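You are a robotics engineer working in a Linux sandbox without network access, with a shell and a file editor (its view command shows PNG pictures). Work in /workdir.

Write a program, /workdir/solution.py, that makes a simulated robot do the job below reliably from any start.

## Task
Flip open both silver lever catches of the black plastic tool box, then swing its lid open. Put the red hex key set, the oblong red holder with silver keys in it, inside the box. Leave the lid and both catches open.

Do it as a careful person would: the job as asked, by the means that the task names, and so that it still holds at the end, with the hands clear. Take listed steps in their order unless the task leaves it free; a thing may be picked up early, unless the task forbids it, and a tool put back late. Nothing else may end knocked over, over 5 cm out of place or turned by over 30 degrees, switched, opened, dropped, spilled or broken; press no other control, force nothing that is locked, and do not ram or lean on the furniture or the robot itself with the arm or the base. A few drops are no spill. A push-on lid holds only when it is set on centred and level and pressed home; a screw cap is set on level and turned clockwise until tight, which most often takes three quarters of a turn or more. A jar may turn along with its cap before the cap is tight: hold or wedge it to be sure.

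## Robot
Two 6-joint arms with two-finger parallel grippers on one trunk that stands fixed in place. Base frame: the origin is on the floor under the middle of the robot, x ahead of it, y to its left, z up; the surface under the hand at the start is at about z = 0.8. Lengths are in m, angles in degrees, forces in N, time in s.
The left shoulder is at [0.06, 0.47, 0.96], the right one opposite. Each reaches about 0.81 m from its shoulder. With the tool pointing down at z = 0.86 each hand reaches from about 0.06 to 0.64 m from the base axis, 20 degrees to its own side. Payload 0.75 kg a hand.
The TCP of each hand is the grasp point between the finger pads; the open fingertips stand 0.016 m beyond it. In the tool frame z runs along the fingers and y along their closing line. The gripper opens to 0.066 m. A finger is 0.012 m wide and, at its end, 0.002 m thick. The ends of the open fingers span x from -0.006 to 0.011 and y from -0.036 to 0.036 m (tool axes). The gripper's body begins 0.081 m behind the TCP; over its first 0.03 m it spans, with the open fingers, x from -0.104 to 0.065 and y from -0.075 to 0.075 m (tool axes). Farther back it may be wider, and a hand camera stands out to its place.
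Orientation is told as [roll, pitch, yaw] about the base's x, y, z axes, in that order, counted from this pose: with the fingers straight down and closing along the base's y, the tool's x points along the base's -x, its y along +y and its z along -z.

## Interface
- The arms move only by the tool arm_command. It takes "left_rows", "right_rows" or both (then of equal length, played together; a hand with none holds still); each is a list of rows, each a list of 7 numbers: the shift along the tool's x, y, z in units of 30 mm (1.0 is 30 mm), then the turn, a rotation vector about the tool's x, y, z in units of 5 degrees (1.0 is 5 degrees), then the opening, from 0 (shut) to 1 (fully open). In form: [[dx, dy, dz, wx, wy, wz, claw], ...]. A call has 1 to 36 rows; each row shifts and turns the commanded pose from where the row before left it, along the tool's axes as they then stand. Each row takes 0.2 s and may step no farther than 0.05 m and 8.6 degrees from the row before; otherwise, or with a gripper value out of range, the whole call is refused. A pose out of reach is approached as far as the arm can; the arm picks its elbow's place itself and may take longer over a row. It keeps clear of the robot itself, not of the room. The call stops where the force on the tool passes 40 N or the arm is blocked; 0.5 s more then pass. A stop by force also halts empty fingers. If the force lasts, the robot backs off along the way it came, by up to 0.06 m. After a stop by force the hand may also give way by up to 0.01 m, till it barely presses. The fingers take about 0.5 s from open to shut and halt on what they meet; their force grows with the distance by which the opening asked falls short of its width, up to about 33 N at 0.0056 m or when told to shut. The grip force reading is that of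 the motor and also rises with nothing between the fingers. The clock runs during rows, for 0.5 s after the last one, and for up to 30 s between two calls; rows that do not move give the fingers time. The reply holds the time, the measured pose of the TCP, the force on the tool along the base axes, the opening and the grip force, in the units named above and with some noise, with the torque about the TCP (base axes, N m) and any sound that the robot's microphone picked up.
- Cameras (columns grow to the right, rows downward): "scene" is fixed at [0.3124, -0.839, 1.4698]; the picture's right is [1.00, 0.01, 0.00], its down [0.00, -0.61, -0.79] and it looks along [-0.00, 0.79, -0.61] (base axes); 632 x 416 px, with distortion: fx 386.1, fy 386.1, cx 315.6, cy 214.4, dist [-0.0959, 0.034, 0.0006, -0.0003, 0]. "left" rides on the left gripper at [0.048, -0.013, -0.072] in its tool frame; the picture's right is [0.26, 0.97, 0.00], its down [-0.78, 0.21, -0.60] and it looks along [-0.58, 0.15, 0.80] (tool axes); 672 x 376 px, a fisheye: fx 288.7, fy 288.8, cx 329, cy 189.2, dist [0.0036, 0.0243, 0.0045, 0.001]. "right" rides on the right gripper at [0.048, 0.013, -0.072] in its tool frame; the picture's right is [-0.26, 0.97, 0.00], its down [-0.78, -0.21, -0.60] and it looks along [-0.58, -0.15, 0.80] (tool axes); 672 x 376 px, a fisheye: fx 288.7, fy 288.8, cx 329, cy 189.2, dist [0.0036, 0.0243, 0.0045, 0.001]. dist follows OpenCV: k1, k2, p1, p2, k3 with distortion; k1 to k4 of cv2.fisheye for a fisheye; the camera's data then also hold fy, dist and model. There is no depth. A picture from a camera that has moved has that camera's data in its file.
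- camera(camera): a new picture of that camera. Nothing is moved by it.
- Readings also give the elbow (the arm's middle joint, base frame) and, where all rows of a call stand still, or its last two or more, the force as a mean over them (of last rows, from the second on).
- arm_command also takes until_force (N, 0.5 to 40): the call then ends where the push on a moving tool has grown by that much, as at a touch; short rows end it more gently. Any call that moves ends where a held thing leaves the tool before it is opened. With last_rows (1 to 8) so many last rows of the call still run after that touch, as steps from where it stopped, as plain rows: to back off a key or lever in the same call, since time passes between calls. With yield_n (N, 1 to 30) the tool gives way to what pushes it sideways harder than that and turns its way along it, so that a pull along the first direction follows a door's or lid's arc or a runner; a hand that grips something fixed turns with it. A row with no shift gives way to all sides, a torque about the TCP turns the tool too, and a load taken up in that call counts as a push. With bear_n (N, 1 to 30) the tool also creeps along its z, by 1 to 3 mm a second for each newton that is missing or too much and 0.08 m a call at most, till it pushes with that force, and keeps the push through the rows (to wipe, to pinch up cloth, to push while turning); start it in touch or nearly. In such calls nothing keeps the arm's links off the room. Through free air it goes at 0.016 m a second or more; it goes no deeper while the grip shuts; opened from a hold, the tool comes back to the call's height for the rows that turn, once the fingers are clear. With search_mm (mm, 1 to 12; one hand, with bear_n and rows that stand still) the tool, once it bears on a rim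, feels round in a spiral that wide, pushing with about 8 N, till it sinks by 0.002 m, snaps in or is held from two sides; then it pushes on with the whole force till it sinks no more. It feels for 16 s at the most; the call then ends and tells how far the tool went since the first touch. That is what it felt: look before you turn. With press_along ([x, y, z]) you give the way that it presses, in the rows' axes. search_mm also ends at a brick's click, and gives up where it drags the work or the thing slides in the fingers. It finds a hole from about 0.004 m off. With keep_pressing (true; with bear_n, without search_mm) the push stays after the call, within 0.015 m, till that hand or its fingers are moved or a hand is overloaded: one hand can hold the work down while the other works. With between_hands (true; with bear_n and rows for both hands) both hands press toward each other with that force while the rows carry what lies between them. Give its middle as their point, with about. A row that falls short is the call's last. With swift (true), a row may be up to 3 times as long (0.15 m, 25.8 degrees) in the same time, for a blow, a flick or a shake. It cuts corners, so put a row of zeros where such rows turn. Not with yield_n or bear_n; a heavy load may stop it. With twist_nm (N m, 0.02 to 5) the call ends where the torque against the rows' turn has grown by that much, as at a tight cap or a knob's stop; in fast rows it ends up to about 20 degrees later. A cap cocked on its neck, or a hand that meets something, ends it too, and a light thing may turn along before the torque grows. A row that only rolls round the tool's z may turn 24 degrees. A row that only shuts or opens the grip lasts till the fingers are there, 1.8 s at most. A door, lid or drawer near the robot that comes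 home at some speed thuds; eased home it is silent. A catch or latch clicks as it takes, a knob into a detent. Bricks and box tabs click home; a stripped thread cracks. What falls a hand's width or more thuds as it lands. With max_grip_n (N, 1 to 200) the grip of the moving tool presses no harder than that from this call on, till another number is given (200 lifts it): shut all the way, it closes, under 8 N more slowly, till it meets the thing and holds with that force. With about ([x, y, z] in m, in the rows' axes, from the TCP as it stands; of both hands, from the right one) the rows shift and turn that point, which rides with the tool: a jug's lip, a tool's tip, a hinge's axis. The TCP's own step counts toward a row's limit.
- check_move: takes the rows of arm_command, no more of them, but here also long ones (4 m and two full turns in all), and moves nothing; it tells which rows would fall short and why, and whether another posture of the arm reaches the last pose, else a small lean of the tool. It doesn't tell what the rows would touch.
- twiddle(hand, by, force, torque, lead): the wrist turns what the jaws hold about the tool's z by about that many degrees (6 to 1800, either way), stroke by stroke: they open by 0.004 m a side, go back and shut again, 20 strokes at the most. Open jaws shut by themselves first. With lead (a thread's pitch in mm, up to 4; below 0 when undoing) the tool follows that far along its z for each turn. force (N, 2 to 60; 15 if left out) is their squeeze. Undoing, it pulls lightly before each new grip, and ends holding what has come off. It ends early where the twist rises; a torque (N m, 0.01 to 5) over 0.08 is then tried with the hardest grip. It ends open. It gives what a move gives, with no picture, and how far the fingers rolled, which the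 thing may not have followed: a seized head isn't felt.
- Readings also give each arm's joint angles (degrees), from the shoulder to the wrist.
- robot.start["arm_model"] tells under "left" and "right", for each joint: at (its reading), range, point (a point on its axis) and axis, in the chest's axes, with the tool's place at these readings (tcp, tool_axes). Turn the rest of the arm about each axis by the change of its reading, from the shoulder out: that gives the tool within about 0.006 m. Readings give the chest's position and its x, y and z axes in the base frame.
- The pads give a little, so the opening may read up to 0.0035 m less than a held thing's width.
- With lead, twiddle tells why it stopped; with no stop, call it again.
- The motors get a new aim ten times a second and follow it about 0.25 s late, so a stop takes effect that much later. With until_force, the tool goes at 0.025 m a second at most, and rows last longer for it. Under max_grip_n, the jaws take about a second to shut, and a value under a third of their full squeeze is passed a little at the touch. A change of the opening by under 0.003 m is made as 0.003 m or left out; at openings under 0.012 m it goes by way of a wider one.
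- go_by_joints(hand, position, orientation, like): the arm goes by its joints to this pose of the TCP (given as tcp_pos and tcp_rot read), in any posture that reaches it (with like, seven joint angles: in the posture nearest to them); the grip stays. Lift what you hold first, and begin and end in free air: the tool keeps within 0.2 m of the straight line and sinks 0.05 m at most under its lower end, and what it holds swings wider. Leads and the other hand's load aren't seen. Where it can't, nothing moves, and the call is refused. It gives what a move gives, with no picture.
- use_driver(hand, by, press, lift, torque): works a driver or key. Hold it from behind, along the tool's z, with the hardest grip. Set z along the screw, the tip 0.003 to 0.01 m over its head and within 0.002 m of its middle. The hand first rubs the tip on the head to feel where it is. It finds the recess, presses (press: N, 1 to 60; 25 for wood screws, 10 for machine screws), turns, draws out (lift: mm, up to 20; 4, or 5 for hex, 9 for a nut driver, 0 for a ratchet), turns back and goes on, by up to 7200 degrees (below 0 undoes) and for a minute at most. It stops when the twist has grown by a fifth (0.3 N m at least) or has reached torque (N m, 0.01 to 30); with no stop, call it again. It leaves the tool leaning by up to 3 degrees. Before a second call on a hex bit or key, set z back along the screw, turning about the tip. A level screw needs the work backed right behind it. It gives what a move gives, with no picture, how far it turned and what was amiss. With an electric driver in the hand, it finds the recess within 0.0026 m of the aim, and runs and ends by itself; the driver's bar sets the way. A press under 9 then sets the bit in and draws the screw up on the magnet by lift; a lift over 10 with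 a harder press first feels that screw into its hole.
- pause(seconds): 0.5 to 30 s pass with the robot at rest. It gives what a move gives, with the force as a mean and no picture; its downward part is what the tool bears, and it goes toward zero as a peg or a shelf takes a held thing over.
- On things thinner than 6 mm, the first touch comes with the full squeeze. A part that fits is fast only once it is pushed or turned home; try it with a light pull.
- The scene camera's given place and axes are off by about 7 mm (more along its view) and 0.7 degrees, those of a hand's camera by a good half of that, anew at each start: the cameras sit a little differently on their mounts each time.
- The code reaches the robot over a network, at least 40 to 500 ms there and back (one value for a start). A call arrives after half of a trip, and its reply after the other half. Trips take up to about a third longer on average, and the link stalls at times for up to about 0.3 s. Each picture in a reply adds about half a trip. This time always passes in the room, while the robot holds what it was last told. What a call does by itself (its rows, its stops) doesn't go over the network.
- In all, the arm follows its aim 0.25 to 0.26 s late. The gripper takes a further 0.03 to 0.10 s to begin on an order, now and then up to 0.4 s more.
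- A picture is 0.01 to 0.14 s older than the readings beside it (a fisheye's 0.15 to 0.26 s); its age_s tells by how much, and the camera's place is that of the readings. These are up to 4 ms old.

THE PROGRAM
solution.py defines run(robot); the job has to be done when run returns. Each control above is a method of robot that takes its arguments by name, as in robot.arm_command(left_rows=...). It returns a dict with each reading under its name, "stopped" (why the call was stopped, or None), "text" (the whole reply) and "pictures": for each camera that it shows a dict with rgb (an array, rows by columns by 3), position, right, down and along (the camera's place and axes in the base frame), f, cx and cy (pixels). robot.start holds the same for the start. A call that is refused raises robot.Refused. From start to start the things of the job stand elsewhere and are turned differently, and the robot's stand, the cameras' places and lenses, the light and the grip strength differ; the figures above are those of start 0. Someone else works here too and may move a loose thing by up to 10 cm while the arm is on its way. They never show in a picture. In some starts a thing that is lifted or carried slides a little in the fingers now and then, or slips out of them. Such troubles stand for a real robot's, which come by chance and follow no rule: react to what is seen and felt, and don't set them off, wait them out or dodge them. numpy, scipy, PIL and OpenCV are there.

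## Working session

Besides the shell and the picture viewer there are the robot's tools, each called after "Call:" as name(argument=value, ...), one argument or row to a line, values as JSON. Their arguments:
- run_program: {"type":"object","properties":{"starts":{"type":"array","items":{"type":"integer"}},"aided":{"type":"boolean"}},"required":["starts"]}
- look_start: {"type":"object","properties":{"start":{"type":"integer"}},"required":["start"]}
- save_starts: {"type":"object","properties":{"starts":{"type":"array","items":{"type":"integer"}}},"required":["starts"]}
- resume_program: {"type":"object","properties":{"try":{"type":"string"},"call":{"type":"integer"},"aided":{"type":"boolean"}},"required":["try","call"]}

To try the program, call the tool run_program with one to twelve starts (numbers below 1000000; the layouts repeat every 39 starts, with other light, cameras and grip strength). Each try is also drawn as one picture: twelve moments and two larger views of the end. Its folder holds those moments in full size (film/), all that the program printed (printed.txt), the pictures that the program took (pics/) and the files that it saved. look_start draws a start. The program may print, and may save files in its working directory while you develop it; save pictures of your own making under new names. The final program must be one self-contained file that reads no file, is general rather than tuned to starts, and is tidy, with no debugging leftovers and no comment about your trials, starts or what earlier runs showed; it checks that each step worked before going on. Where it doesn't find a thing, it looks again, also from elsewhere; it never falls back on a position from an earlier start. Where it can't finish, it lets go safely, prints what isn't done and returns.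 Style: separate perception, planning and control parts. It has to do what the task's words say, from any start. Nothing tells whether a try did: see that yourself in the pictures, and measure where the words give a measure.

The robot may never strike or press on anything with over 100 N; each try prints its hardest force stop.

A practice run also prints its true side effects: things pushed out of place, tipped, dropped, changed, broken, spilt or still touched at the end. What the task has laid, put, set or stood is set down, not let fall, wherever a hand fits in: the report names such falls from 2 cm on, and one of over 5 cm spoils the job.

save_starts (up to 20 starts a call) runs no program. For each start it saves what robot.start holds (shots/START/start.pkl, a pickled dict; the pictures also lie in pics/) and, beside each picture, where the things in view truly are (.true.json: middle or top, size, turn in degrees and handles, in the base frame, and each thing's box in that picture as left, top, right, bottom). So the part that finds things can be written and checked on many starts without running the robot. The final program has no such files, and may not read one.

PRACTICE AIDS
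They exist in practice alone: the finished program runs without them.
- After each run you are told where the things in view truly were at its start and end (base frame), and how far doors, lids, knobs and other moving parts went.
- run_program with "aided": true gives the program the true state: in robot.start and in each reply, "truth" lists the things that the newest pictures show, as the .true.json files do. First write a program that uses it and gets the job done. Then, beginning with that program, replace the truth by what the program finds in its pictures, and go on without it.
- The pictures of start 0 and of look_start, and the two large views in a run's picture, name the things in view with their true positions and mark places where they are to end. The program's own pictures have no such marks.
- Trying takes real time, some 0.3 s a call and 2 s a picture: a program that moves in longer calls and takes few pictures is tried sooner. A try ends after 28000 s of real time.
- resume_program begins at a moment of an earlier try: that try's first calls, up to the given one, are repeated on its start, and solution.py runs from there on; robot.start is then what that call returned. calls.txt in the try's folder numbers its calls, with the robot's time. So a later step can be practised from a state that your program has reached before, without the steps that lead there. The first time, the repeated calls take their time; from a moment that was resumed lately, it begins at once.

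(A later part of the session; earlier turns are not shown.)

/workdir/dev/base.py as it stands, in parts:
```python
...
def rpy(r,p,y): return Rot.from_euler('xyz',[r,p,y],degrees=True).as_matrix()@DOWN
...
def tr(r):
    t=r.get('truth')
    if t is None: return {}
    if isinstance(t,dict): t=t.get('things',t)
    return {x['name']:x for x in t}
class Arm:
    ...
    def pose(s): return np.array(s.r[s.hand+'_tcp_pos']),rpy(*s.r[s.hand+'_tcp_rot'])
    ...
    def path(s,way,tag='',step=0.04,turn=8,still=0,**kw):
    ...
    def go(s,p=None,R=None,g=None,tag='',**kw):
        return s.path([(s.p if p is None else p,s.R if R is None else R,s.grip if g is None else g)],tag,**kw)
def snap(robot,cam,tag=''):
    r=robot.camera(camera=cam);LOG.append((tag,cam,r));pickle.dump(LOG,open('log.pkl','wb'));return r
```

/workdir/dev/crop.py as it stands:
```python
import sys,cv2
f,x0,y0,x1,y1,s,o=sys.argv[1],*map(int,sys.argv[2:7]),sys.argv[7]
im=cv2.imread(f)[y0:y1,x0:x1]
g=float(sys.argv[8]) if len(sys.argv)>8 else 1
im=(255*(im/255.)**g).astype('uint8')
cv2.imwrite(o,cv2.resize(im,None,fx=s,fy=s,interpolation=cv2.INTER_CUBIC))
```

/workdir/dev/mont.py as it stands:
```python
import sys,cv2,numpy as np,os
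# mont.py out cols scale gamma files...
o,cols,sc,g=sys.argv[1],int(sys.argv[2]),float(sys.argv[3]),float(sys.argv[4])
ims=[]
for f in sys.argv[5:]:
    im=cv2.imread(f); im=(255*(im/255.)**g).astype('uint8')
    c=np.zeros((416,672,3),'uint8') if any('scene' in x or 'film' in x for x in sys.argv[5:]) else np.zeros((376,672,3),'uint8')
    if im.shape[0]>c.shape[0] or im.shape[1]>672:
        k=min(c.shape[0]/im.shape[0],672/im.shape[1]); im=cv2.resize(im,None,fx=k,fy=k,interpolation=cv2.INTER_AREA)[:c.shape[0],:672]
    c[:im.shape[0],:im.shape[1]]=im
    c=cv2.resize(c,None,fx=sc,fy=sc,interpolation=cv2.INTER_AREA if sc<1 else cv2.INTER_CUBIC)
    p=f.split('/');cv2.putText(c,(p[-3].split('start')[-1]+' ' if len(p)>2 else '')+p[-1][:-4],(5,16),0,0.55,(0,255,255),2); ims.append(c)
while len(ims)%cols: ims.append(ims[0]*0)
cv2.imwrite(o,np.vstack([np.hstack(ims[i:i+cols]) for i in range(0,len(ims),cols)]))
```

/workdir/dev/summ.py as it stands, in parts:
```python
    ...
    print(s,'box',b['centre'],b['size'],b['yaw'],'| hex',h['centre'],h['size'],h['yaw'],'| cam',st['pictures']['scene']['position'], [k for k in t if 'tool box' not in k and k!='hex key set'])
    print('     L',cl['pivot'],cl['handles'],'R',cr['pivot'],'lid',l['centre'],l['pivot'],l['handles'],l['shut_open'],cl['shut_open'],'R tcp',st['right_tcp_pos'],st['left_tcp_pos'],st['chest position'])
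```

View /workdir/view/a.png

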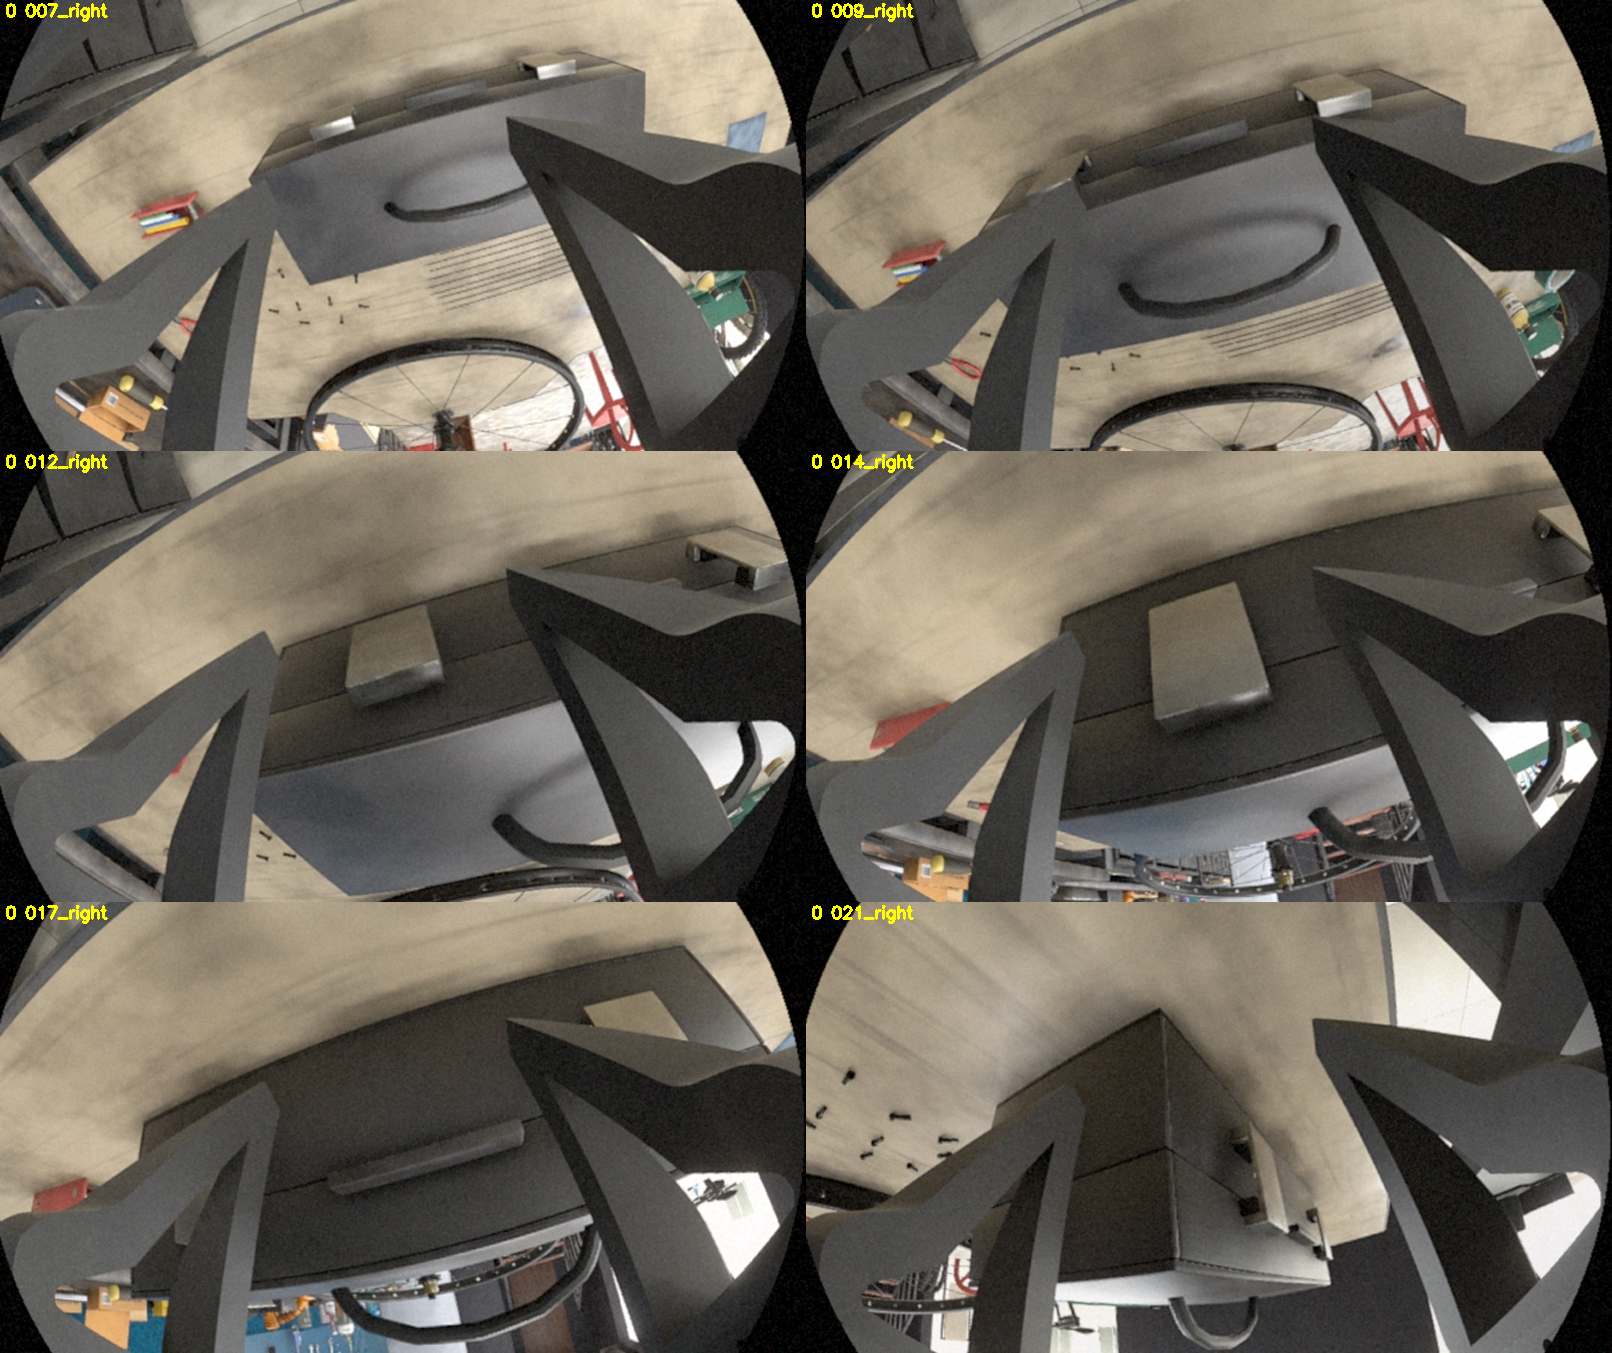

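```bash
cd /workdir; cat > dev/cam.py <<'E'
import numpy as np, cv2, json, pickle
from scipy.spatial.transform import Rotation as Rot
def rotv(v): return Rot.from_rotvec(v).as_matrix()
class Cam:
    def __init__(s,d):
        s.d=d;s.p=np.array(d['position'],float);R=np.array([d['right'],d['down'],d['along']],float).T
        u,_,vt=np.linalg.svd(R);s.R=u@vt
        s.f=np.array([d['f'],d.get('fy',d['f'])]);s.c=np.array([d['cx'],d['cy']]);s.k=np.array(d['dist'],float);s.fish=d['model']=='fisheye';s.rgb=d.get('rgb')
    def moved(s,w,t,about=None):
        import copy;c=copy.copy(s);Q=rotv(w);about=s.p if about is None else about
        c.R=Q@s.R;c.p=Q@(s.p-about)+about+t;return c
    def proj(s,P):
        q=(np.asarray(P,float)-s.p)@s.R;k=s.k
        if s.fish:
            r=np.hypot(q[...,0],q[...,1])+1e-12;t=np.arctan2(r,q[...,2]);t2=t*t
            d=t*(1+t2*(k[0]+t2*(k[1]+t2*(k[2]+t2*k[3]))))/r
            return q[...,:2]*d[...,None]*s.f+s.c
        x,y=q[...,0]/q[...,2],q[...,1]/q[...,2];r2=x*x+y*y;d=1+r2*(k[0]+r2*(k[1]+r2*k[4]))
        return np.stack([x*d+2*k[2]*x*y+k[3]*(r2+2*x*x),y*d+k[2]*(r2+2*y*y)+2*k[3]*x*y],-1)*s.f+s.c
    def ray(s,uv):
        m=(np.asarray(uv,float)-s.c)/s.f;k=s.k
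        if s.fish:
            d=np.linalg.norm(m,axis=-1)+1e-12;t=d.copy()
            for _ in range(10):
                t2=t*t;t=t-(t*(1+t2*(k[0]+t2*(k[1]+t2*(k[2]+t2*k[3]))))-d)/(1+t2*(3*k[0]+t2*(5*k[1]+t2*(7*k[2]+t2*9*k[3]))))
            q=np.concatenate([m*(np.sin(t)/d)[...,None],np.cos(t)[...,None]],-1)
        else:
            n=cv2.undistortPoints(m.reshape(-1,1,2),np.eye(3),k).reshape(m.shape);q=np.concatenate([n,np.ones(m.shape[:-1]+(1,))],-1);q/=np.linalg.norm(q,axis=-1,keepdims=True)
        return q@s.R.T
    def onz(s,uv,z):
        r=s.ray(uv);return s.p+r*((z-s.p[2])/r[...,2])[...,None]
def load(f):
    d=json.load(open(f[:-4]+'.json'));d['rgb']=cv2.imread(f)[...,::-1].copy();return Cam(d)
def cuboid(lo,hi):
    E=[]
    for a in range(3):
        b,c=[i for i in range(3) if i!=a]
        for u in (lo[b],hi[b]):
            for v in (lo[c],hi[c]):
                p=np.zeros(3);p[b]=u;p[c]=v;q=p.copy();p[a]=lo[a];q[a]=hi[a];E.append((p,q))
    return E
def draw(cam,E,sc=2,g=0.6,im=None,col=(0,255,0)):
    if im is None: im=cv2.resize((255*(cam.rgb[...,::-1]/255.)**g).astype('uint8'),None,fx=sc,fy=sc,interpolation=cv2.INTER_CUBIC)
    for p,q in E:
        uv=(cam.proj(np.linspace(p,q,30))+0.5)*sc-0.5
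        cv2.polylines(im,[np.int32(uv*16)],False,col,1,cv2.LINE_AA,4)
    return im
E
cat > dev/ov1.py <<'E'
import sys;sys.path.insert(0,'dev')
from cam import *
o=np.array([0.45,-0.05,0.8])
E=cuboid([-.065,-.17,0],[.065,.17,.07])+cuboid([-.065,-.17,.07],[.065,.17,.1])
for y in(-.095,.095):E+=cuboid([-.076,y-.015,.04],[-.065,y+.015,.088])
E=[(p+o,q+o) for p,q in E]
ims=[draw(load(f'runs/003_start0/pics/{n}_right.png'),E,1.2) for n in ['007','014','017','021']]
cv2.imwrite('view/a.png',np.vstack([np.hstack(ims[:2]),np.hstack(ims[2:])]))
E
python dev/ov1.py
```

```text
(no output)
```

View /workdir/view/a.png

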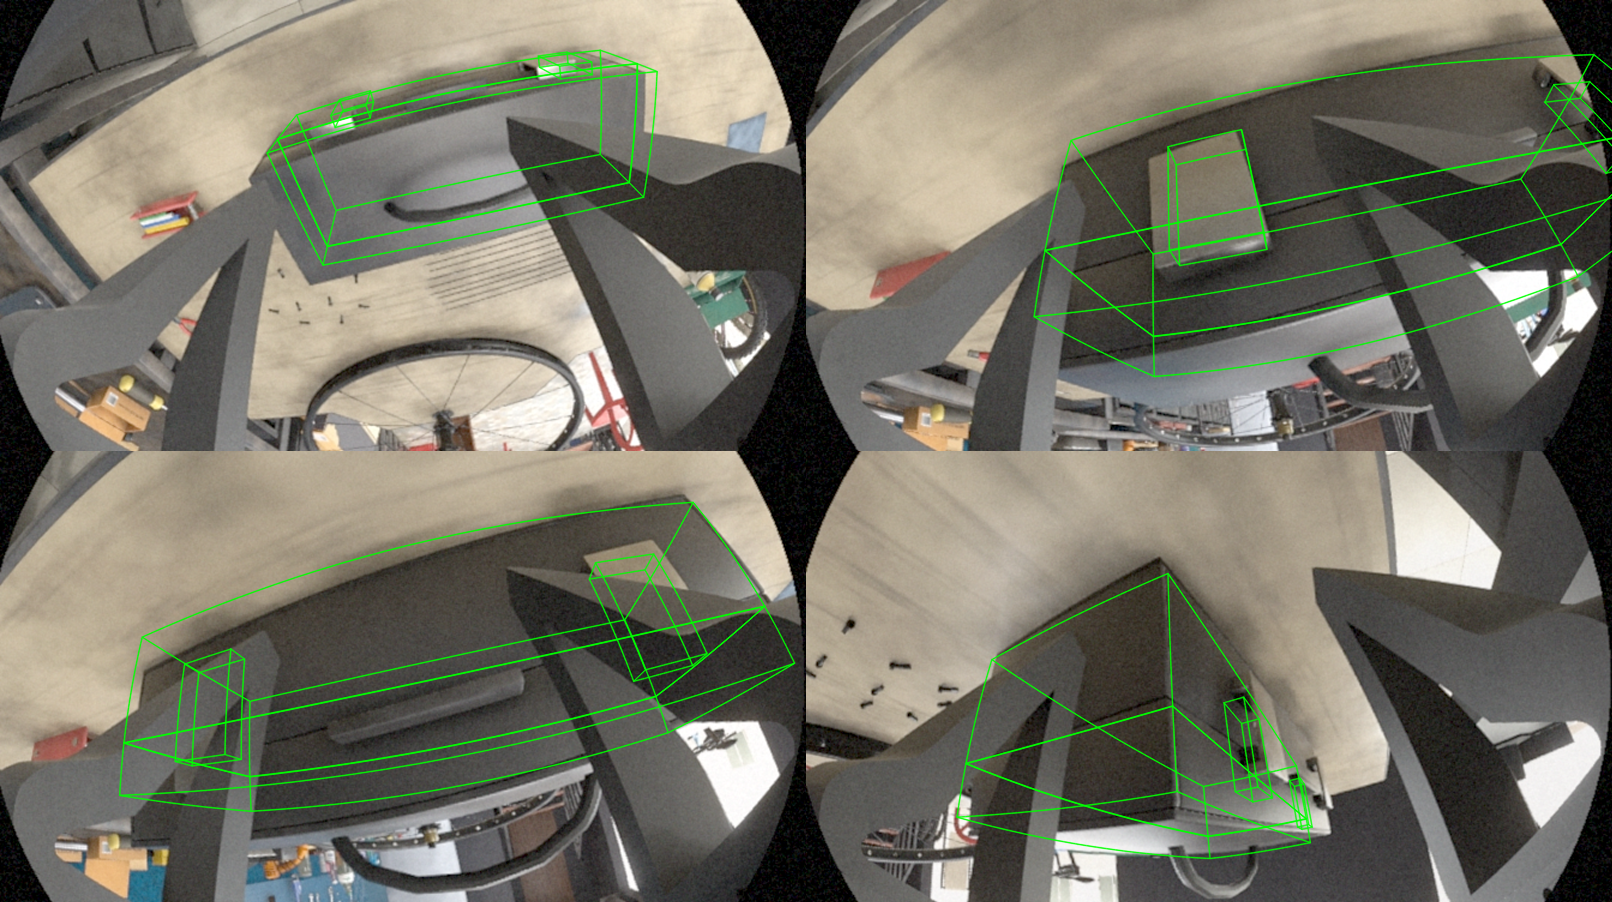

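```bash
cd /workdir; cat > dev/ba.py <<'E'
import sys;sys.path.insert(0,'dev')
from cam import *
from scipy.optimize import least_squares
from scipy.ndimage import map_coordinates, gaussian_filter
o=np.array([0.45,-0.05,0.8])
names=['007','009','012','014','017','021']
cams={n:load(f'runs/003_start0/pics/{n}_right.png') for n in names}
off={'007':(0,0),'009':(806,0),'012':(0,451),'014':(806,451),'017':(0,902),'021':(806,902)}
P0=dict(D=.065,H=.105,S=.07,cw=.017,cx=.012,cb=.039,ct=.089,lw=.035,lx=.012,lb=.07,lt=.076,cy=.095,L=.17)
def pts(g):
    D,H,S,L=g['D'],g['H'],g['S'],g['L'];c=-D-g['cx'];l=-D-g['lx'];y=g['cy'];w=g['cw']
    return dict(TFR=(-D,-L,H),TFL=(-D,L,H),TBR=(D,-L,H),BFL=(-D,L,0),BFR=(-D,-L,0),BBR=(D,-L,0),SFR=(-D,-L,S),
     RbR=(c,-y-w,g['cb']),RbL=(c,-y+w,g['cb']),RtR=(c,-y-w,g['ct']),RtL=(c,-y+w,g['ct']),LbR=(c,y-w,g['cb']),LbL=(c,y+w,g['cb']),LtR=(c,y-w,g['ct']),LtL=(c,y+w,g['ct']),
     lbR=(l,-g['lw'],g['lb']),ltR=(l,-g['lw'],g['lt']),lbL=(l,g['lw'],g['lb']),ltL=(l,g['lw'],g['lt']))
obs={'007':dict(TFR=(251,178),TFL=(645,71),TBR=(310,284),BFL=(582,51),BFR=(281,132),RtR=(311,127),RtL=(352,116),LtR=(537,66),LtL=(576,59)),
'009':dict(TFL=(1465,104),BFL=(1378,69),LtR=(1319,102),LtL=(1371,88),LbR=(1294,83),LbL=(1334,74),ltR=(1139,155),ltL=(1249,121)),
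'012':dict(BFR=(283,648),TBR=(350,895),RbR=(350,626),RbL=(424,604),RtR=(347,686),RtL=(440,658),LbR=(686,538),LtR=(752,570),LbL=(738,527)),
'014':dict(RbR=(1149,609),RbL=(1235,582),RtR=(1156,720),RtL=(1271,688),BFR=(1065,617),LbR=(1535,510)),
'017':dict(BFR=(145,1123),BFL=(684,946),LbR=(584,1006),LbL=(654,991),lbR=(329,1176),ltR=(333,1190),lbL=(523,1123),ltL=(524,1136),TFR=(133,1292)),
'021':dict(BFR=(1161,1009),SFR=(1168,1148),TFR=(1176,1270),BBR=(997,1104),TFL=(1329,1283),RbR=(1247,1122),RtR=(1273,1222))}
keys=[k for k in P0 if k not in('L','cy')]
def unpack(x):
    g=dict(P0);g.update(zip(keys,x[:len(keys)]));c={}
    for i,n in enumerate(names):
        v=x[len(keys)+6*i:][:6];c[n]=cams[n].moved(v[:3],v[3:])
    return g,c
def res(x):
    g,c=unpack(x);p=pts(g);r=[]
    for n in names:
        for k,uv in obs[n].items(): r+=list(c[n].proj(o+p[k])-((np.array(uv)-off[n]+.5)/1.2-.5))
    return np.r_[r,x[len(keys):]*3]
x=least_squares(res,np.r_[[P0[k] for k in keys],np.zeros(36)],loss='soft_l1').x
g,c=unpack(x);print({k:round(float(v),4) for k,v in g.items()},res(x).std())
def edges(g):
    D,H,S,L=g['D'],g['H'],g['S'],g['L']
    E=cuboid([-D,-L,0],[D,L,S])+cuboid([-D,-L,S],[D,L,H])+cuboid([-D-g['lx'],-g['lw'],g['lb']],[-D,g['lw'],g['lt']])
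    for y in(-.095,.095):E+=cuboid([-D-g['cx'],y-g['cw'],g['cb']],[-D,y+g['cw'],g['ct']])
    return [(p+o,q+o) for p,q in E]
log=pickle.load(open('runs/003_start0/log.pkl','rb'));log=[l[2] for l in log if l[1]=='right']
for n,l in zip(names,log):
    v=x[len(keys)+6*names.index(n):][:6];tcp=np.array(l['right_tcp_pos'])
    print(n,'rot',np.degrees(v[:3]).round(1),'cam shift',(v[3:]*1000).round(1),'tcp shift',((rotv(v[:3])@(tcp-cams[n].p)+cams[n].p+v[3:]-tcp)*1000).round(1),l['right_joint angles'])
ims=[draw(c[n],edges(g),1.3) for n in ['012','014','017','021']]
cv2.imwrite('view/a.png',np.vstack([np.hstack(ims[:2]),np.hstack(ims[2:])]))
pickle.dump(c,open('dev/cams003.pkl','wb'))
E
python dev/ba.py
```

```text
{'D': 0.0617, 'H': 0.1082, 'S': 0.0693, 'cw': 0.018, 'cx': 0.0148, 'cb': 0.0366, 'ct': 0.0863, 'lw': 0.0344, 'lx': 0.0122, 'lb': 0.0745, 'lt': 0.0795, 'cy': 0.095, 'L': 0.17} 1.2226168022615482Traceback (most recent call last):
  File "/workdir/dev/ba.py", line 41, in <module>
    v=x[len(keys)+6*names.index(n):][:6];tcp=np.array(l['right_tcp_pos'])
                                                      ~^^^^^^^^^^^^^^^^^
KeyError: 'right_tcp_pos'
```

View /workdir/view/a.png

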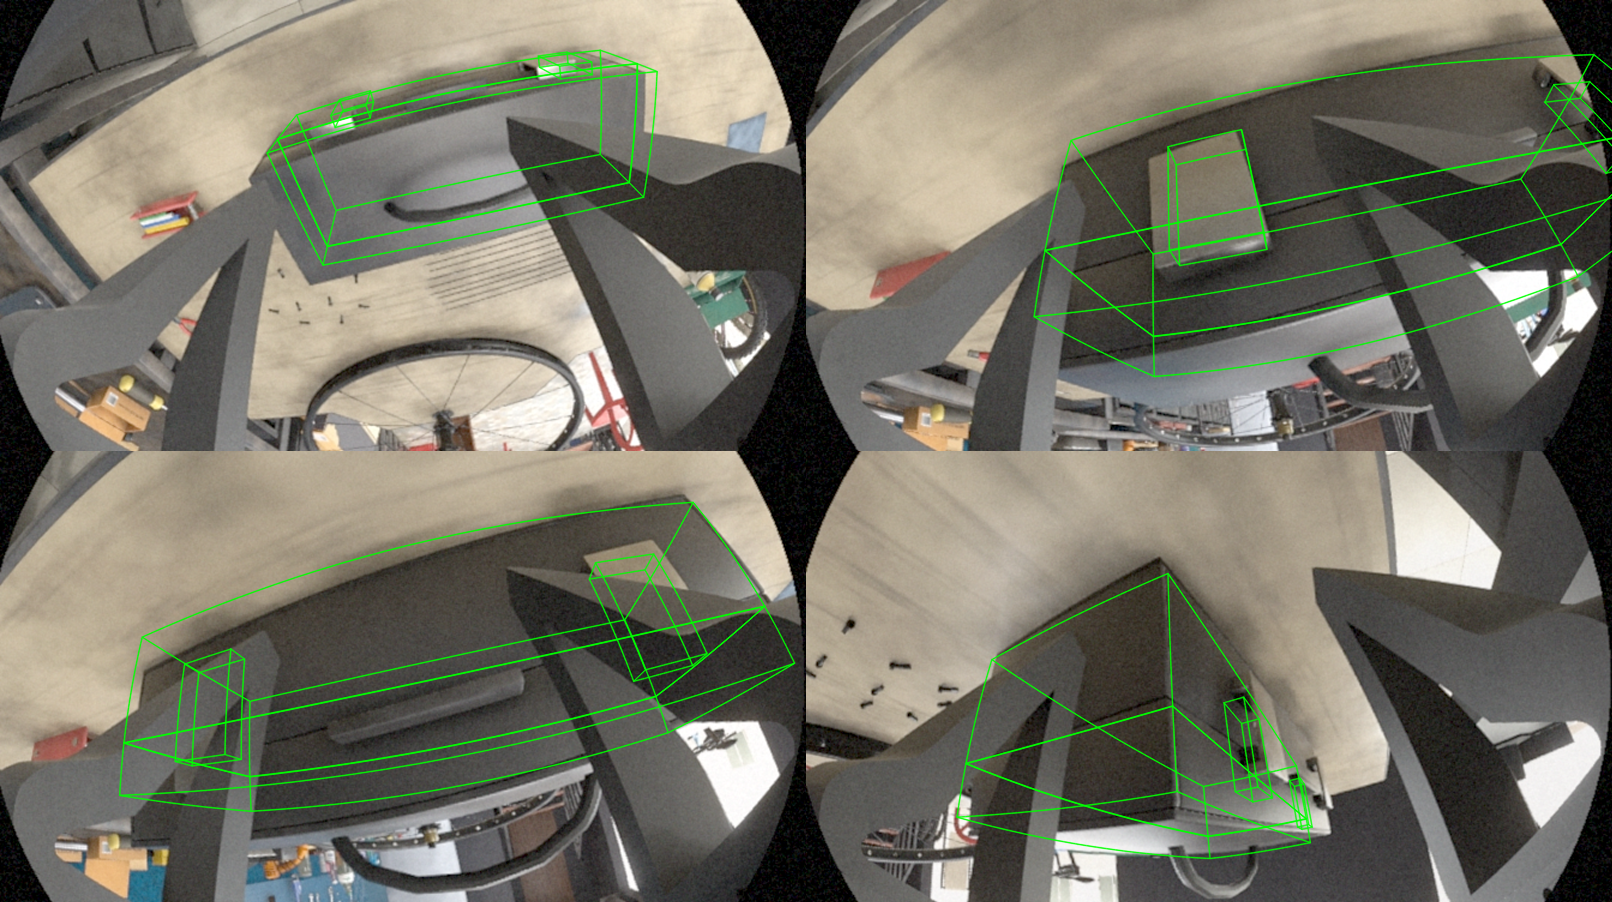

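```bash
cd /workdir; python - <<'E'
s=open('dev/ba.py').read()
s=s.replace("tcp=np.array(l['right_tcp_pos'])","M=np.array([[-.2588,.9659,0],[-.776,-.208,-.595],[-.575,-.154,.8035]]).T;tcp=cams[n].p-cams[n].R@M.T@[.048,.013,-.072]").replace(",l['right_joint angles'])",",tcp.round(4))")
open('dev/ba.py','w').write(s)
E
python dev/ba.py; python - <<'E'
import pickle,numpy as np,sys
sys.path.insert(0,'/workdir/dev')
from base import rpy
from cam import Cam
for h in ['left','right']:
  A=[];B=[];K=[]
  for s in range(39):
    st=pickle.load(open(f'/workdir/shots/{s}/start.pkl','rb'));c=Cam(st['pictures'][h]);R=rpy(*st[h+'_tcp_rot'])
    A.append(R.T@(c.p-st[h+'_tcp_pos']));B.append(R.T@c.R);K.append(np.r_[c.f,c.c,c.k,c.rgb.shape[:2]])
  print(h,np.mean(A,0).round(4),np.std(A,0).round(4));print(np.mean(B,0).T.round(4),np.std(B,0).max());print(np.mean(K,0).round(3),np.std(K,0).round(3))
E
```

```text
{'D': 0.0617, 'H': 0.1082, 'S': 0.0693, 'cw': 0.018, 'cx': 0.0148, 'cb': 0.0366, 'ct': 0.0863, 'lw': 0.0344, 'lx': 0.0122, 'lb': 0.0745, 'lt': 0.0795, 'cy': 0.095, 'L': 0.17} 1.2226168022615482
007 rot [ 3.3  0.8 -1.7] cam shift [ 1.9  1.2 -3.5] tcp shift [ 0.5  4.  -4.9] [ 0.3517 -0.1     1.0839]
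009 rot [ 5.1  1.  -2.1] cam shift [ 0.8 -5.6 -4.5] tcp shift [-0.9 -0.9 -6.3] [ 0.3538 -0.0484  1.0067]
012 rot [ 3.7  0.3 -3. ] cam shift [ 2.1  2.1 -6.6] tcp shift [ 1.1  4.3 -7.7] [ 0.3525 -0.1427  0.9224]
014 rot [ 4.1 -0.3 -2.8] cam shift [-0.1  2.2 -5.1] tcp shift [-0.6  2.5 -5.7] [ 0.3539 -0.1449  0.8925]
017 rot [ 3.6  1.4 -2.1] cam shift [ 2.2  0.8 -3. ] tcp shift [ 0.7  0.5 -5.7] [ 0.3434 -0.052   0.8818]
021 rot [ 2.8 -0.3 -3.9] cam shift [-0.6  7.7 -5.9] tcp shift [ 4.1  8.2 -2.5] [ 0.3635 -0.246   0.8772]
left [ 0.0482 -0.0127 -0.0722] [0.0009 0.0009 0.0002]
[[ 2.559e-01  9.667e-01 -2.000e-04]
 [-7.760e-01  2.053e-01 -5.964e-01]
 [-5.765e-01  1.528e-01  8.027e-01]] 0.0010386541812009477
[2.887e+02 2.888e+02 3.290e+02 1.892e+02 4.000e-03 2.400e-02 5.000e-03
 1.000e-03 3.760e+02 6.720e+02] [0. 0. 0. 0. 0. 0. 0. 0. 0. 0.]
right [ 0.0482  0.0128 -0.0732] [0.0008 0.0007 0.0006]
[[-2.560e-01  9.667e-01 -1.000e-04]
 [-7.759e-01 -2.055e-01 -5.964e-01]
 [-5.766e-01 -1.525e-01  8.027e-01]] 0.0011912473006762954
[2.887e+02 2.888e+02 3.290e+02 1.892e+02 4.000e-03 2.400e-02 5.000e-03
 1.000e-03 3.760e+02 6.720e+02] [0. 0. 0. 0. 0. 0. 0. 0. 0. 0.]
```

View /workdir/view/a.png

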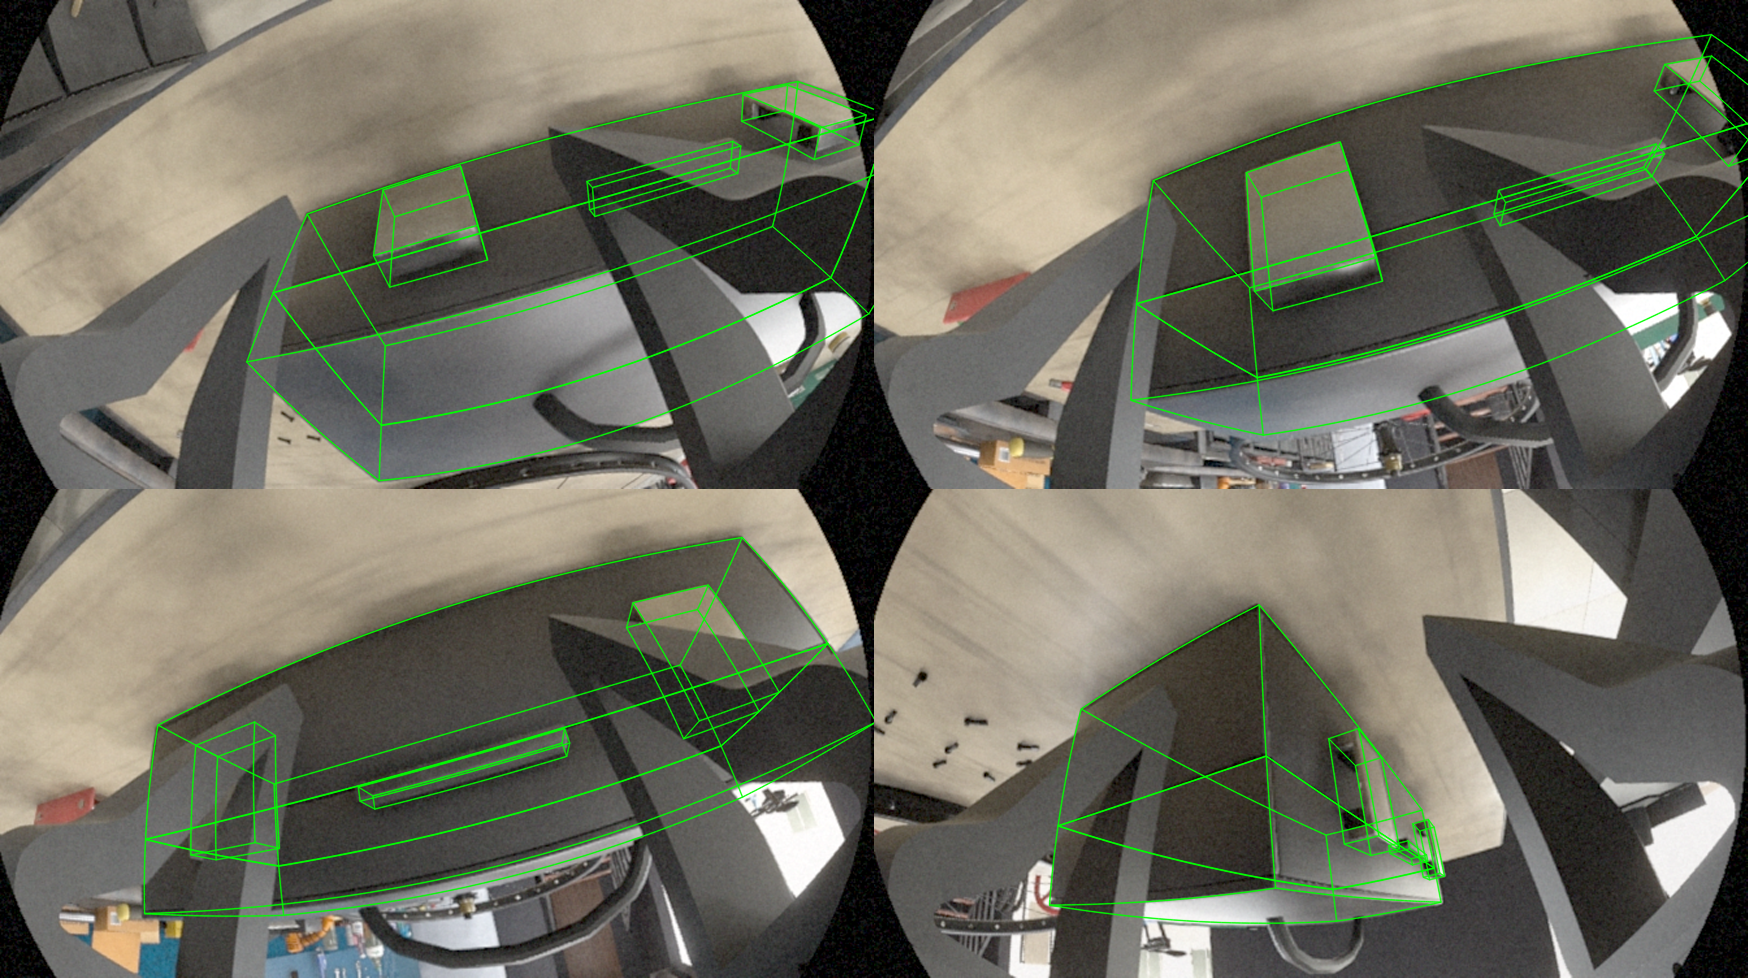

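```bash
cd /workdir; cat > dev/fing.py <<'E'
import sys;sys.path.insert(0,'dev')
from cam import *
from base import rpy
out=[]
for s in [19,31]:
    st=pickle.load(open(f'shots/{s}/start.pkl','rb'));h='right';c=Cam(st['pictures'][h]);R=rpy(*st[h+'_tcp_rot']);p=np.array(st[h+'_tcp_pos'])
    row=[]
    for y in(-.033,.033):
        X,Z=np.meshgrid(np.arange(-.05,.05,.0002),np.arange(-.08,.03,.0002))
        uv=c.proj(p+np.stack([X,X*0+y,Z],-1)@R.T).astype('float32')
        im=cv2.remap((255*(c.rgb[...,::-1]/255.)**.5).astype('uint8'),uv[...,0],uv[...,1],cv2.INTER_LINEAR)
        for k in range(0,550,50): im[k,::4]=(0,255,0) if k!=400 else (0,0,255)
        for k in range(0,500,50): im[::4,k]=(0,255,0) if k!=250 else (0,0,255)
        row.append(im)
    out+=row
cv2.imwrite('view/a.png',np.hstack(out)[:,:])
E
python dev/fing.py; python dev/crop.py shots/5/pics/000_scene.png 220 20 440 260 3 view/b.png 0.6
```

```text
(no output)
```

View /workdir/view/a.png

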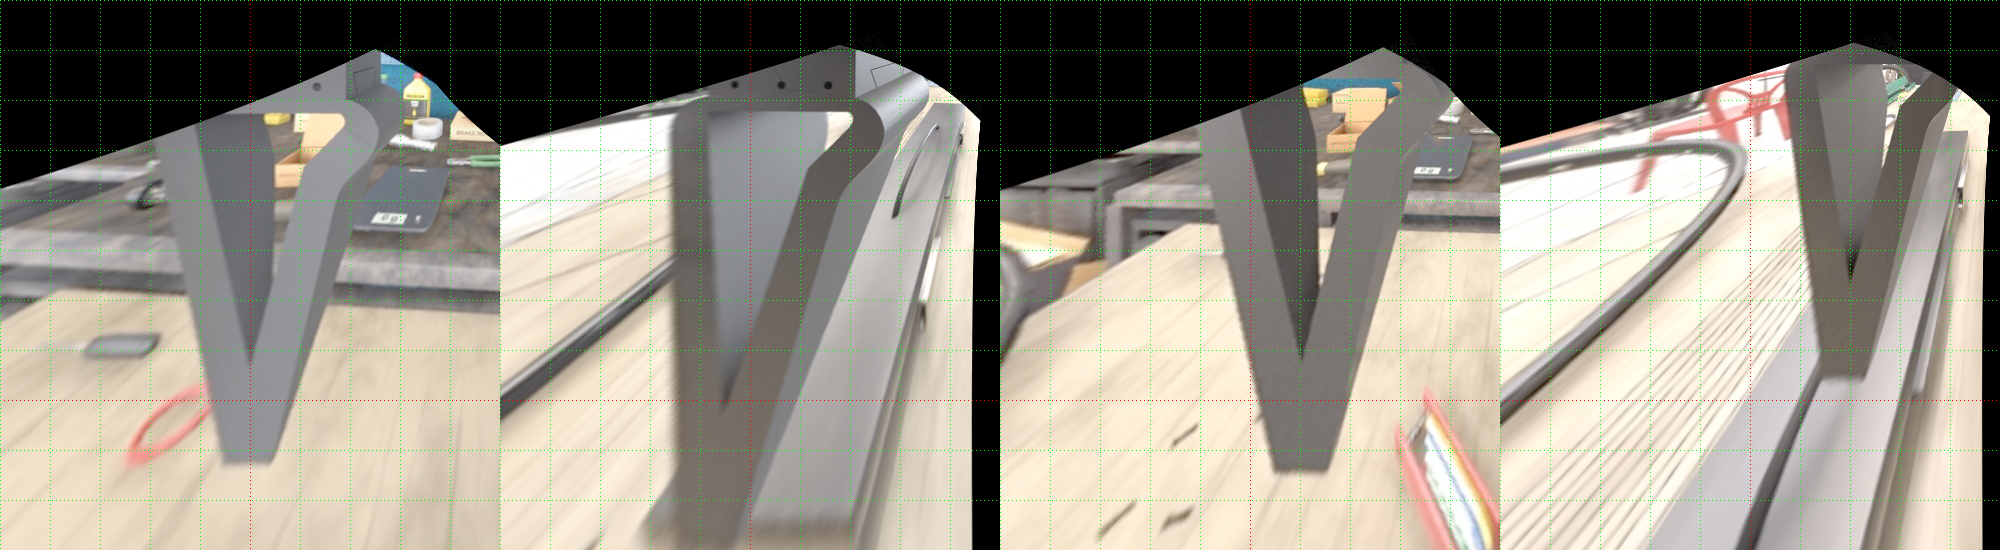

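View /workdir/view/b.png

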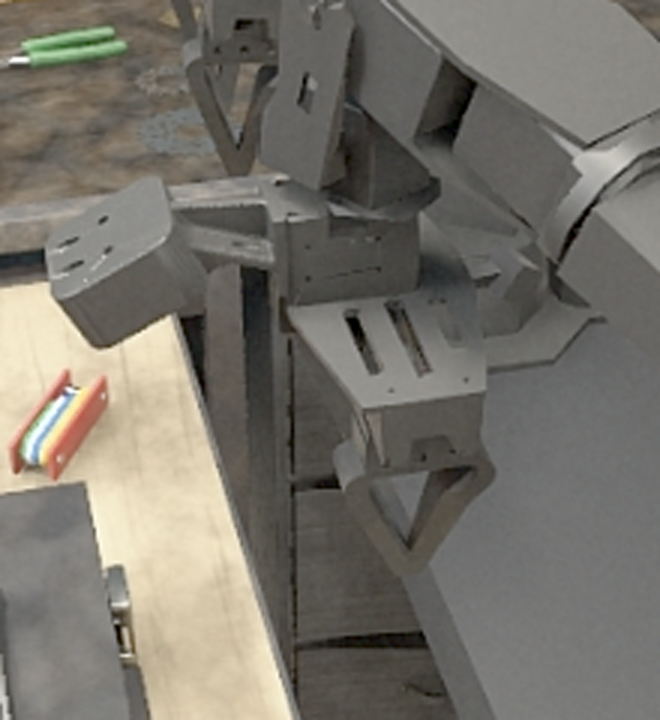

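```bash
cd /workdir; cat > dev/e2.py <<'E'
def st(r):
    T=tr(r);print('    ',{k[:5]:(T[k].get('now'),T[k]['centre'],T[k].get('yaw')) for k in T if 'tool box' in k and 'catch' not in k and 'lid' not in k},{k:T[k].get('now') for k in T if 'catch' in k or 'lid' in k},[l for l in r['text'].split('\n') if 'sound' in l or 'hear' in l])
def run(robot):
    T=tr(robot.start);b=np.array(T['tool box']['centre']);o=np.array([b[0],b[1],0.8])+[0,-0.003,0.005]
    A=Arm(robot,'right')
    R=rpy(-3.5,-25,2.5)
    for y in(-.095,.095):
        tip=o+[-.071,y,.068];tcp=tip-R[:,2]*0.014
        A.go(tcp-R[:,2]*0.05,R,1,'pre',still=2)
        snap(robot,'scene')
        A.go(tcp,R,1,'at',step=0.015,still=2)
        e=tcp-A.pose()[0];A.go(A.p+e*0.8,tag='corr',still=2);snap(robot,'right');snap(robot,'scene')
        r=A.go(g=0,tag='pinch',still=3,max_grip_n=20);st(r)
        piv=o+[-.067,y,.041];v=A.p-piv
        for a in range(10,91,10):
            r=A.go(piv+rotv([0,-np.radians(a),0])@v,tag=f'arc{a}',step=0.005);st(r)
            if a in(40,80):snap(robot,'right')
        r=A.go(g=1,tag='open',still=2);st(r)
        r=A.go(A.p+[-.01,0,.09],tag='up');st(r);snap(robot,'right')
E
cat dev/base.py dev/e2.py > solution.py
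```

```text
(no output)
```

Call:
run_program(
  starts=[0],
  aided=true,
)

```text
start 0: the program ran to its end; ended at 44 s after 42 calls; force stops 0; side effects: none; picture: runs/004_start0/film.png
truly, at the start (base frame, m): left tool box catch middle [0.378, 0.045, 0.865], turned to 0.0 degrees (shut 0.0, open 80.0); right tool box catch middle [0.378, -0.145, 0.865], turned to 0.0 degrees (shut 0.0, open 80.0); tool box lid middle [0.448, -0.05, 0.9], turned to -0.0 degrees (shut 0.0, open 105.0); hex key set middle [0.427, -0.404, 0.814], turned 84.0 degrees; tool box middle [0.45, -0.05, 0.837], turned -90.0 degrees; shop rag middle [0.625, 0.452, 0.801], its own corners [[0.521, 0.494, 0.801], [0.522, 0.494, 0.803], [0.721, 0.503, 0.802], [0.72, 0.506, 0.801]], 52% lying open
truly, at the end (base frame, m): left tool box catch middle [0.375, 0.041, 0.865], turned to 0.0 degrees (shut 0.0, open 80.0); right tool box catch middle [0.377, -0.149, 0.865], turned to 0.0 degrees (shut 0.0, open 80.0); tool box lid middle [0.446, -0.053, 0.9], turned to -0.0 degrees (shut 0.0, open 105.0); hex key set middle [0.427, -0.404, 0.814], turned 84.0 degrees; tool box middle [0.448, -0.053, 0.837], turned -89.0 degrees; spoke middle [0.548, 0.044, 0.802], turned 176.0 degrees; spoke middle [0.562, 0.034, 0.802], turned 4.0 degrees; spoke middle [0.576, 0.035, 0.802], turned 177.0 degrees; spoke middle [0.589, 0.018, 0.802], turned 4.0 degrees; spoke middle [0.604, 0.047, 0.802], turned 5.0 degrees; spoke middle [0.617, 0.029, 0.802], turned 4.0 degrees; spoke middle [0.631, 0.036, 0.802], turned 177.0 degrees; spoke middle [0.645, 0.028, 0.802], turned 177.0 degrees; spoke middle [0.66, 0.022, 0.802], turned 178.0 degrees; spoke middle [0.674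, 0.024, 0.802], turned 178.0 degrees; spoke middle [0.686, 0.033, 0.802], turned 178.0 degrees
truly, parts that move: left tool box catch turns from 0 (shut) to 80 (open) degrees: 0 at the start, 0 to 0 on the way, 0 at the end; right tool box catch turns from 0 (shut) to 80 (open) degrees: 0 at the start, 0 to 0 on the way, 0 at the end; tool box lid turns from 0 (shut) to 105 (open) degrees: -0 at the start, -0 to -0 on the way, -0 at the end
 commanded pose is now the measured one [] 
     {'tool ': (None, [0.448, -0.053, 0.837], -89.0)} {'left tool box catch': 0.0, 'right tool box catch': 0.0, 'tool box lid': -0.0} []
arc40 cmd [0.3536 0.0412 0.8668][ -4.2 -25.3   2.6] t 35.2 p [0.3548, 0.0414, 0.8651] r [-4.2, -25.4, 2.6] F [7.4, 17.2, 0.3] gap 0.0 11.5 stop None [] 
     {'tool ': (None, [0.448, -0.053, 0.837], -89.0)} {'left tool box catch': 0.0, 'right tool box catch': 0.0, 'tool box lid': -0.0} []
arc50 cmd [0.3505 0.0412 0.8614][ -4.2 -25.3   2.6] t 36.5 p [0.3516, 0.0408, 0.8609] r [-4.4, -25.3, 2.5] F [6.3, 13.8, 2.3] gap 0.0 10.9 stop None [] 
     {'tool ': (None, [0.448, -0.053, 0.837], -89.0)} {'left tool box catch': 0.0, 'right tool box catch': 0.0, 'tool box lid': -0.0} []
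arc60 cmd [0.3483 0.0412 0.8555][ -4.2 -25.3   2.6] t 37.5 p [0.3503, 0.0414, 0.8579] r [-4.1, -25.4, 2.4] F [5.9, 13.6, 2.6] gap 0.0 11.2 stop None [] 
     {'tool ': (None, [0.448, -0.053, 0.837], -89.0)} {'left tool box catch': 0.0, 'right tool box catch': 0.0, 'tool box lid': -0.0} []
arc70 cmd [0.3472 0.0412 0.8494][ -4.2 -25.3   2.6] t 38.6 p [0.3498, 0.0429, 0.8572] r [-3.6, -25.7, 2.2] F [3.7, 10.0, 5.4] gap 0.0 10.8 stop None [] 
     {'tool ': (None, [0.448, -0.053, 0.837], -89.0)} {'left tool box catch': 0.0, 'right tool box catch': 0.0, 'tool box lid': -0.0} []
arc80 cmd [0.3471 0.0412 0.8431][ -4.2 -25.3   2.6] t 39.6 p [0.3489, 0.0426, 0.8527] r [-3.4, -25.7, 2.2] F [3.5, 8.9, 4.0] gap 0.0 11.1 stop None [] 
     {'tool ': (None, [0.448, -0.053, 0.837], -89.0)} {'left tool box catch': 0.0, 'right tool box catch': 0.0, 'tool box lid': -0.0} []
arc90 cmd [0.3482 0.0412 0.8369][ -4.2 -25.3   2.6] t 40.9 p [0.3493, 0.0434, 0.8484] r [-3.2, -25.8, 2.2] F [1.6, 6.5, 6.9] gap 0.0 10.7 stop None [] 
     {'tool ': (None, [0.448, -0.053, 0.837], -89.0)} {'left tool box catch': 0.0, 'right tool box catch': 0.0, 'tool box lid': -0.0} []
open cmd [0.3482 0.0412 0.8369][ -4.2 -25.3   2.6] t 42.5 p [0.3482, 0.0427, 0.8447] r [-3.5, -25.4, 2.2] F [-6.1, -15.5, 1.8] gap 0.066 0.0 stop None [] 
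     {'tool ': (None, [0.448, -0.053, 0.837], -89.0)} {'left tool box catch': 0.0, 'right tool box catch': 0.0, 'tool box lid': -0.0} []
up cmd [0.3382 0.0412 0.9269][ -4.2 -25.3   2.6] t 43.8 p [0.3392, 0.0379, 0.909] r [-6.1, -24.4, 3.1] F [-0.5, -3.9, -8.7] gap 0.066 0.1 stop None [] 
     {'tool ': (None, [0.448, -0.053, 0.837], -89.0)} {'left tool box catch': 0.0, 'right tool box catch': 0.0, 'tool box lid': -0.0} []
```

```bash
cd /workdir; R=runs/004_start0; grep -v "^  " $R/printed.txt | sed -n '1,8p;16,21p' | cut -c1-420; ls $R/pics/*png | xargs -n1 basename | tr '\n' ' '; python dev/mont.py view/a.png 2 1 0.7 $(ls $R/pics/*_right.png | sed -n 2,7p)
```

```text
pre cmd [ 0.3519 -0.1453  0.9309][ -3.5 -25.    2.5] t 2.0 p [0.3525, -0.1447, 0.9369] r [-2.7, -25.2, 2.1] F [1.7, 3.2, 7.0] gap 0.066 0.0 stop None [] 
at cmd [ 0.3731 -0.1474  0.8857][ -3.5 -25.    2.5] t 4.0 p [0.3733, -0.1453, 0.8922] r [-2.9, -25.1, 2.4] F [1.2, 4.9, 5.9] gap 0.066 0.0 stop None [] 
corr cmd [ 0.3729 -0.1491  0.8804][ -3.5 -25.    2.5] t 5.3 p [0.3728, -0.1467, 0.8875] r [-2.8, -25.2, 2.5] F [1.4, 3.8, 6.8] gap 0.066 0.1 stop None [] 
pinch cmd [ 0.3729 -0.1491  0.8804][ -3.5 -25.    2.5] t 8.2 p [0.3731, -0.1483, 0.8855] r [-3.0, -25.4, 2.1] F [1.2, 3.1, 7.9] gap 0.0352 19.7 stop None [] 
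arc10 cmd [ 0.367  -0.1491  0.8782][ -3.5 -25.    2.5] t 9.6 p [0.3691, -0.1475, 0.8828] r [-3.0, -25.3, 2.0] F [-3.0, -3.0, -1.7] gap 0.007 0.0 stop stopped in row 2 (right hand): the held thing left the tool; the commanded pose is now the measured one [] 
arc20 cmd [ 0.3617 -0.1491  0.8749][ -3.  -25.3   2. ] t 10.8 p [0.3651, -0.1485, 0.8776] r [-2.8, -25.7, 1.7] F [5.5, 7.0, 3.8] gap 0.0 0.1 stop None [] 
arc30 cmd [ 0.357  -0.1491  0.8708][ -3.  -25.3   2. ] t 11.9 p [0.3603, -0.1494, 0.8734] r [-2.8, -25.7, 1.6] F [4.7, 6.8, 3.4] gap 0.0 0.0 stop None [] 
arc40 cmd [ 0.3531 -0.1491  0.8659][ -3.  -25.3   2. ] t 12.9 p [0.357, -0.1491, 0.8703] r [-2.6, -25.9, 1.5] F [4.3, 5.5, 4.5] gap 0.0 0.1 stop None [] 
pre cmd [0.3519 0.0447 0.9309][ -3.5 -25.    2.5] t 23.8 p [0.3514, 0.0408, 0.9316] r [-3.4, -25.4, 2.3] F [-10.3, -30.3, -5.4] gap 0.066 0.1 stop None [] 
at cmd [0.3731 0.0426 0.8857][ -3.5 -25.    2.5] t 25.8 p [0.372, 0.0443, 0.8917] r [-2.9, -25.4, 2.5] F [1.8, 7.0, 5.4] gap 0.066 0.0 stop None [] 
corr cmd [0.3739 0.0412 0.8808][ -3.5 -25.    2.5] t 27.1 p [0.3733, 0.0431, 0.8874] r [-2.9, -25.4, 2.5] F [1.1, 7.5, 5.4] gap 0.066 0.1 stop None [] 
pinch cmd [0.3739 0.0412 0.8808][ -3.5 -25.    2.5] t 30.1 p [0.3751, 0.0416, 0.8858] r [-3.2, -25.4, 2.5] F [0.8, 1.4, 5.2] gap 0.0354 19.5 stop None [] 
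arc10 cmd [0.368  0.0412 0.8787][ -3.5 -25.    2.5] t 31.2 p [0.3745, 0.0416, 0.8839] r [-3.2, -26.0, 2.4] F [13.0, 26.9, 10.0] gap 0.0356 19.4 stop None [] 
arc20 cmd [0.3625 0.0412 0.8756][ -3.5 -25.    2.5] t 32.2 p [0.3714, 0.0407, 0.8793] r [-3.4, -26.0, 2.2] F [13.1, 24.1, 8.3] gap 0.0354 18.7 stop None [] 
000_left.png 000_right.png 000_scene.png 002_scene.png 005_right.png 006_scene.png 013_right.png 019_right.png 024_right.png 026_scene.png 029_right.png 030_scene.png 037_right.png 043_right.png 047_right.png 
```

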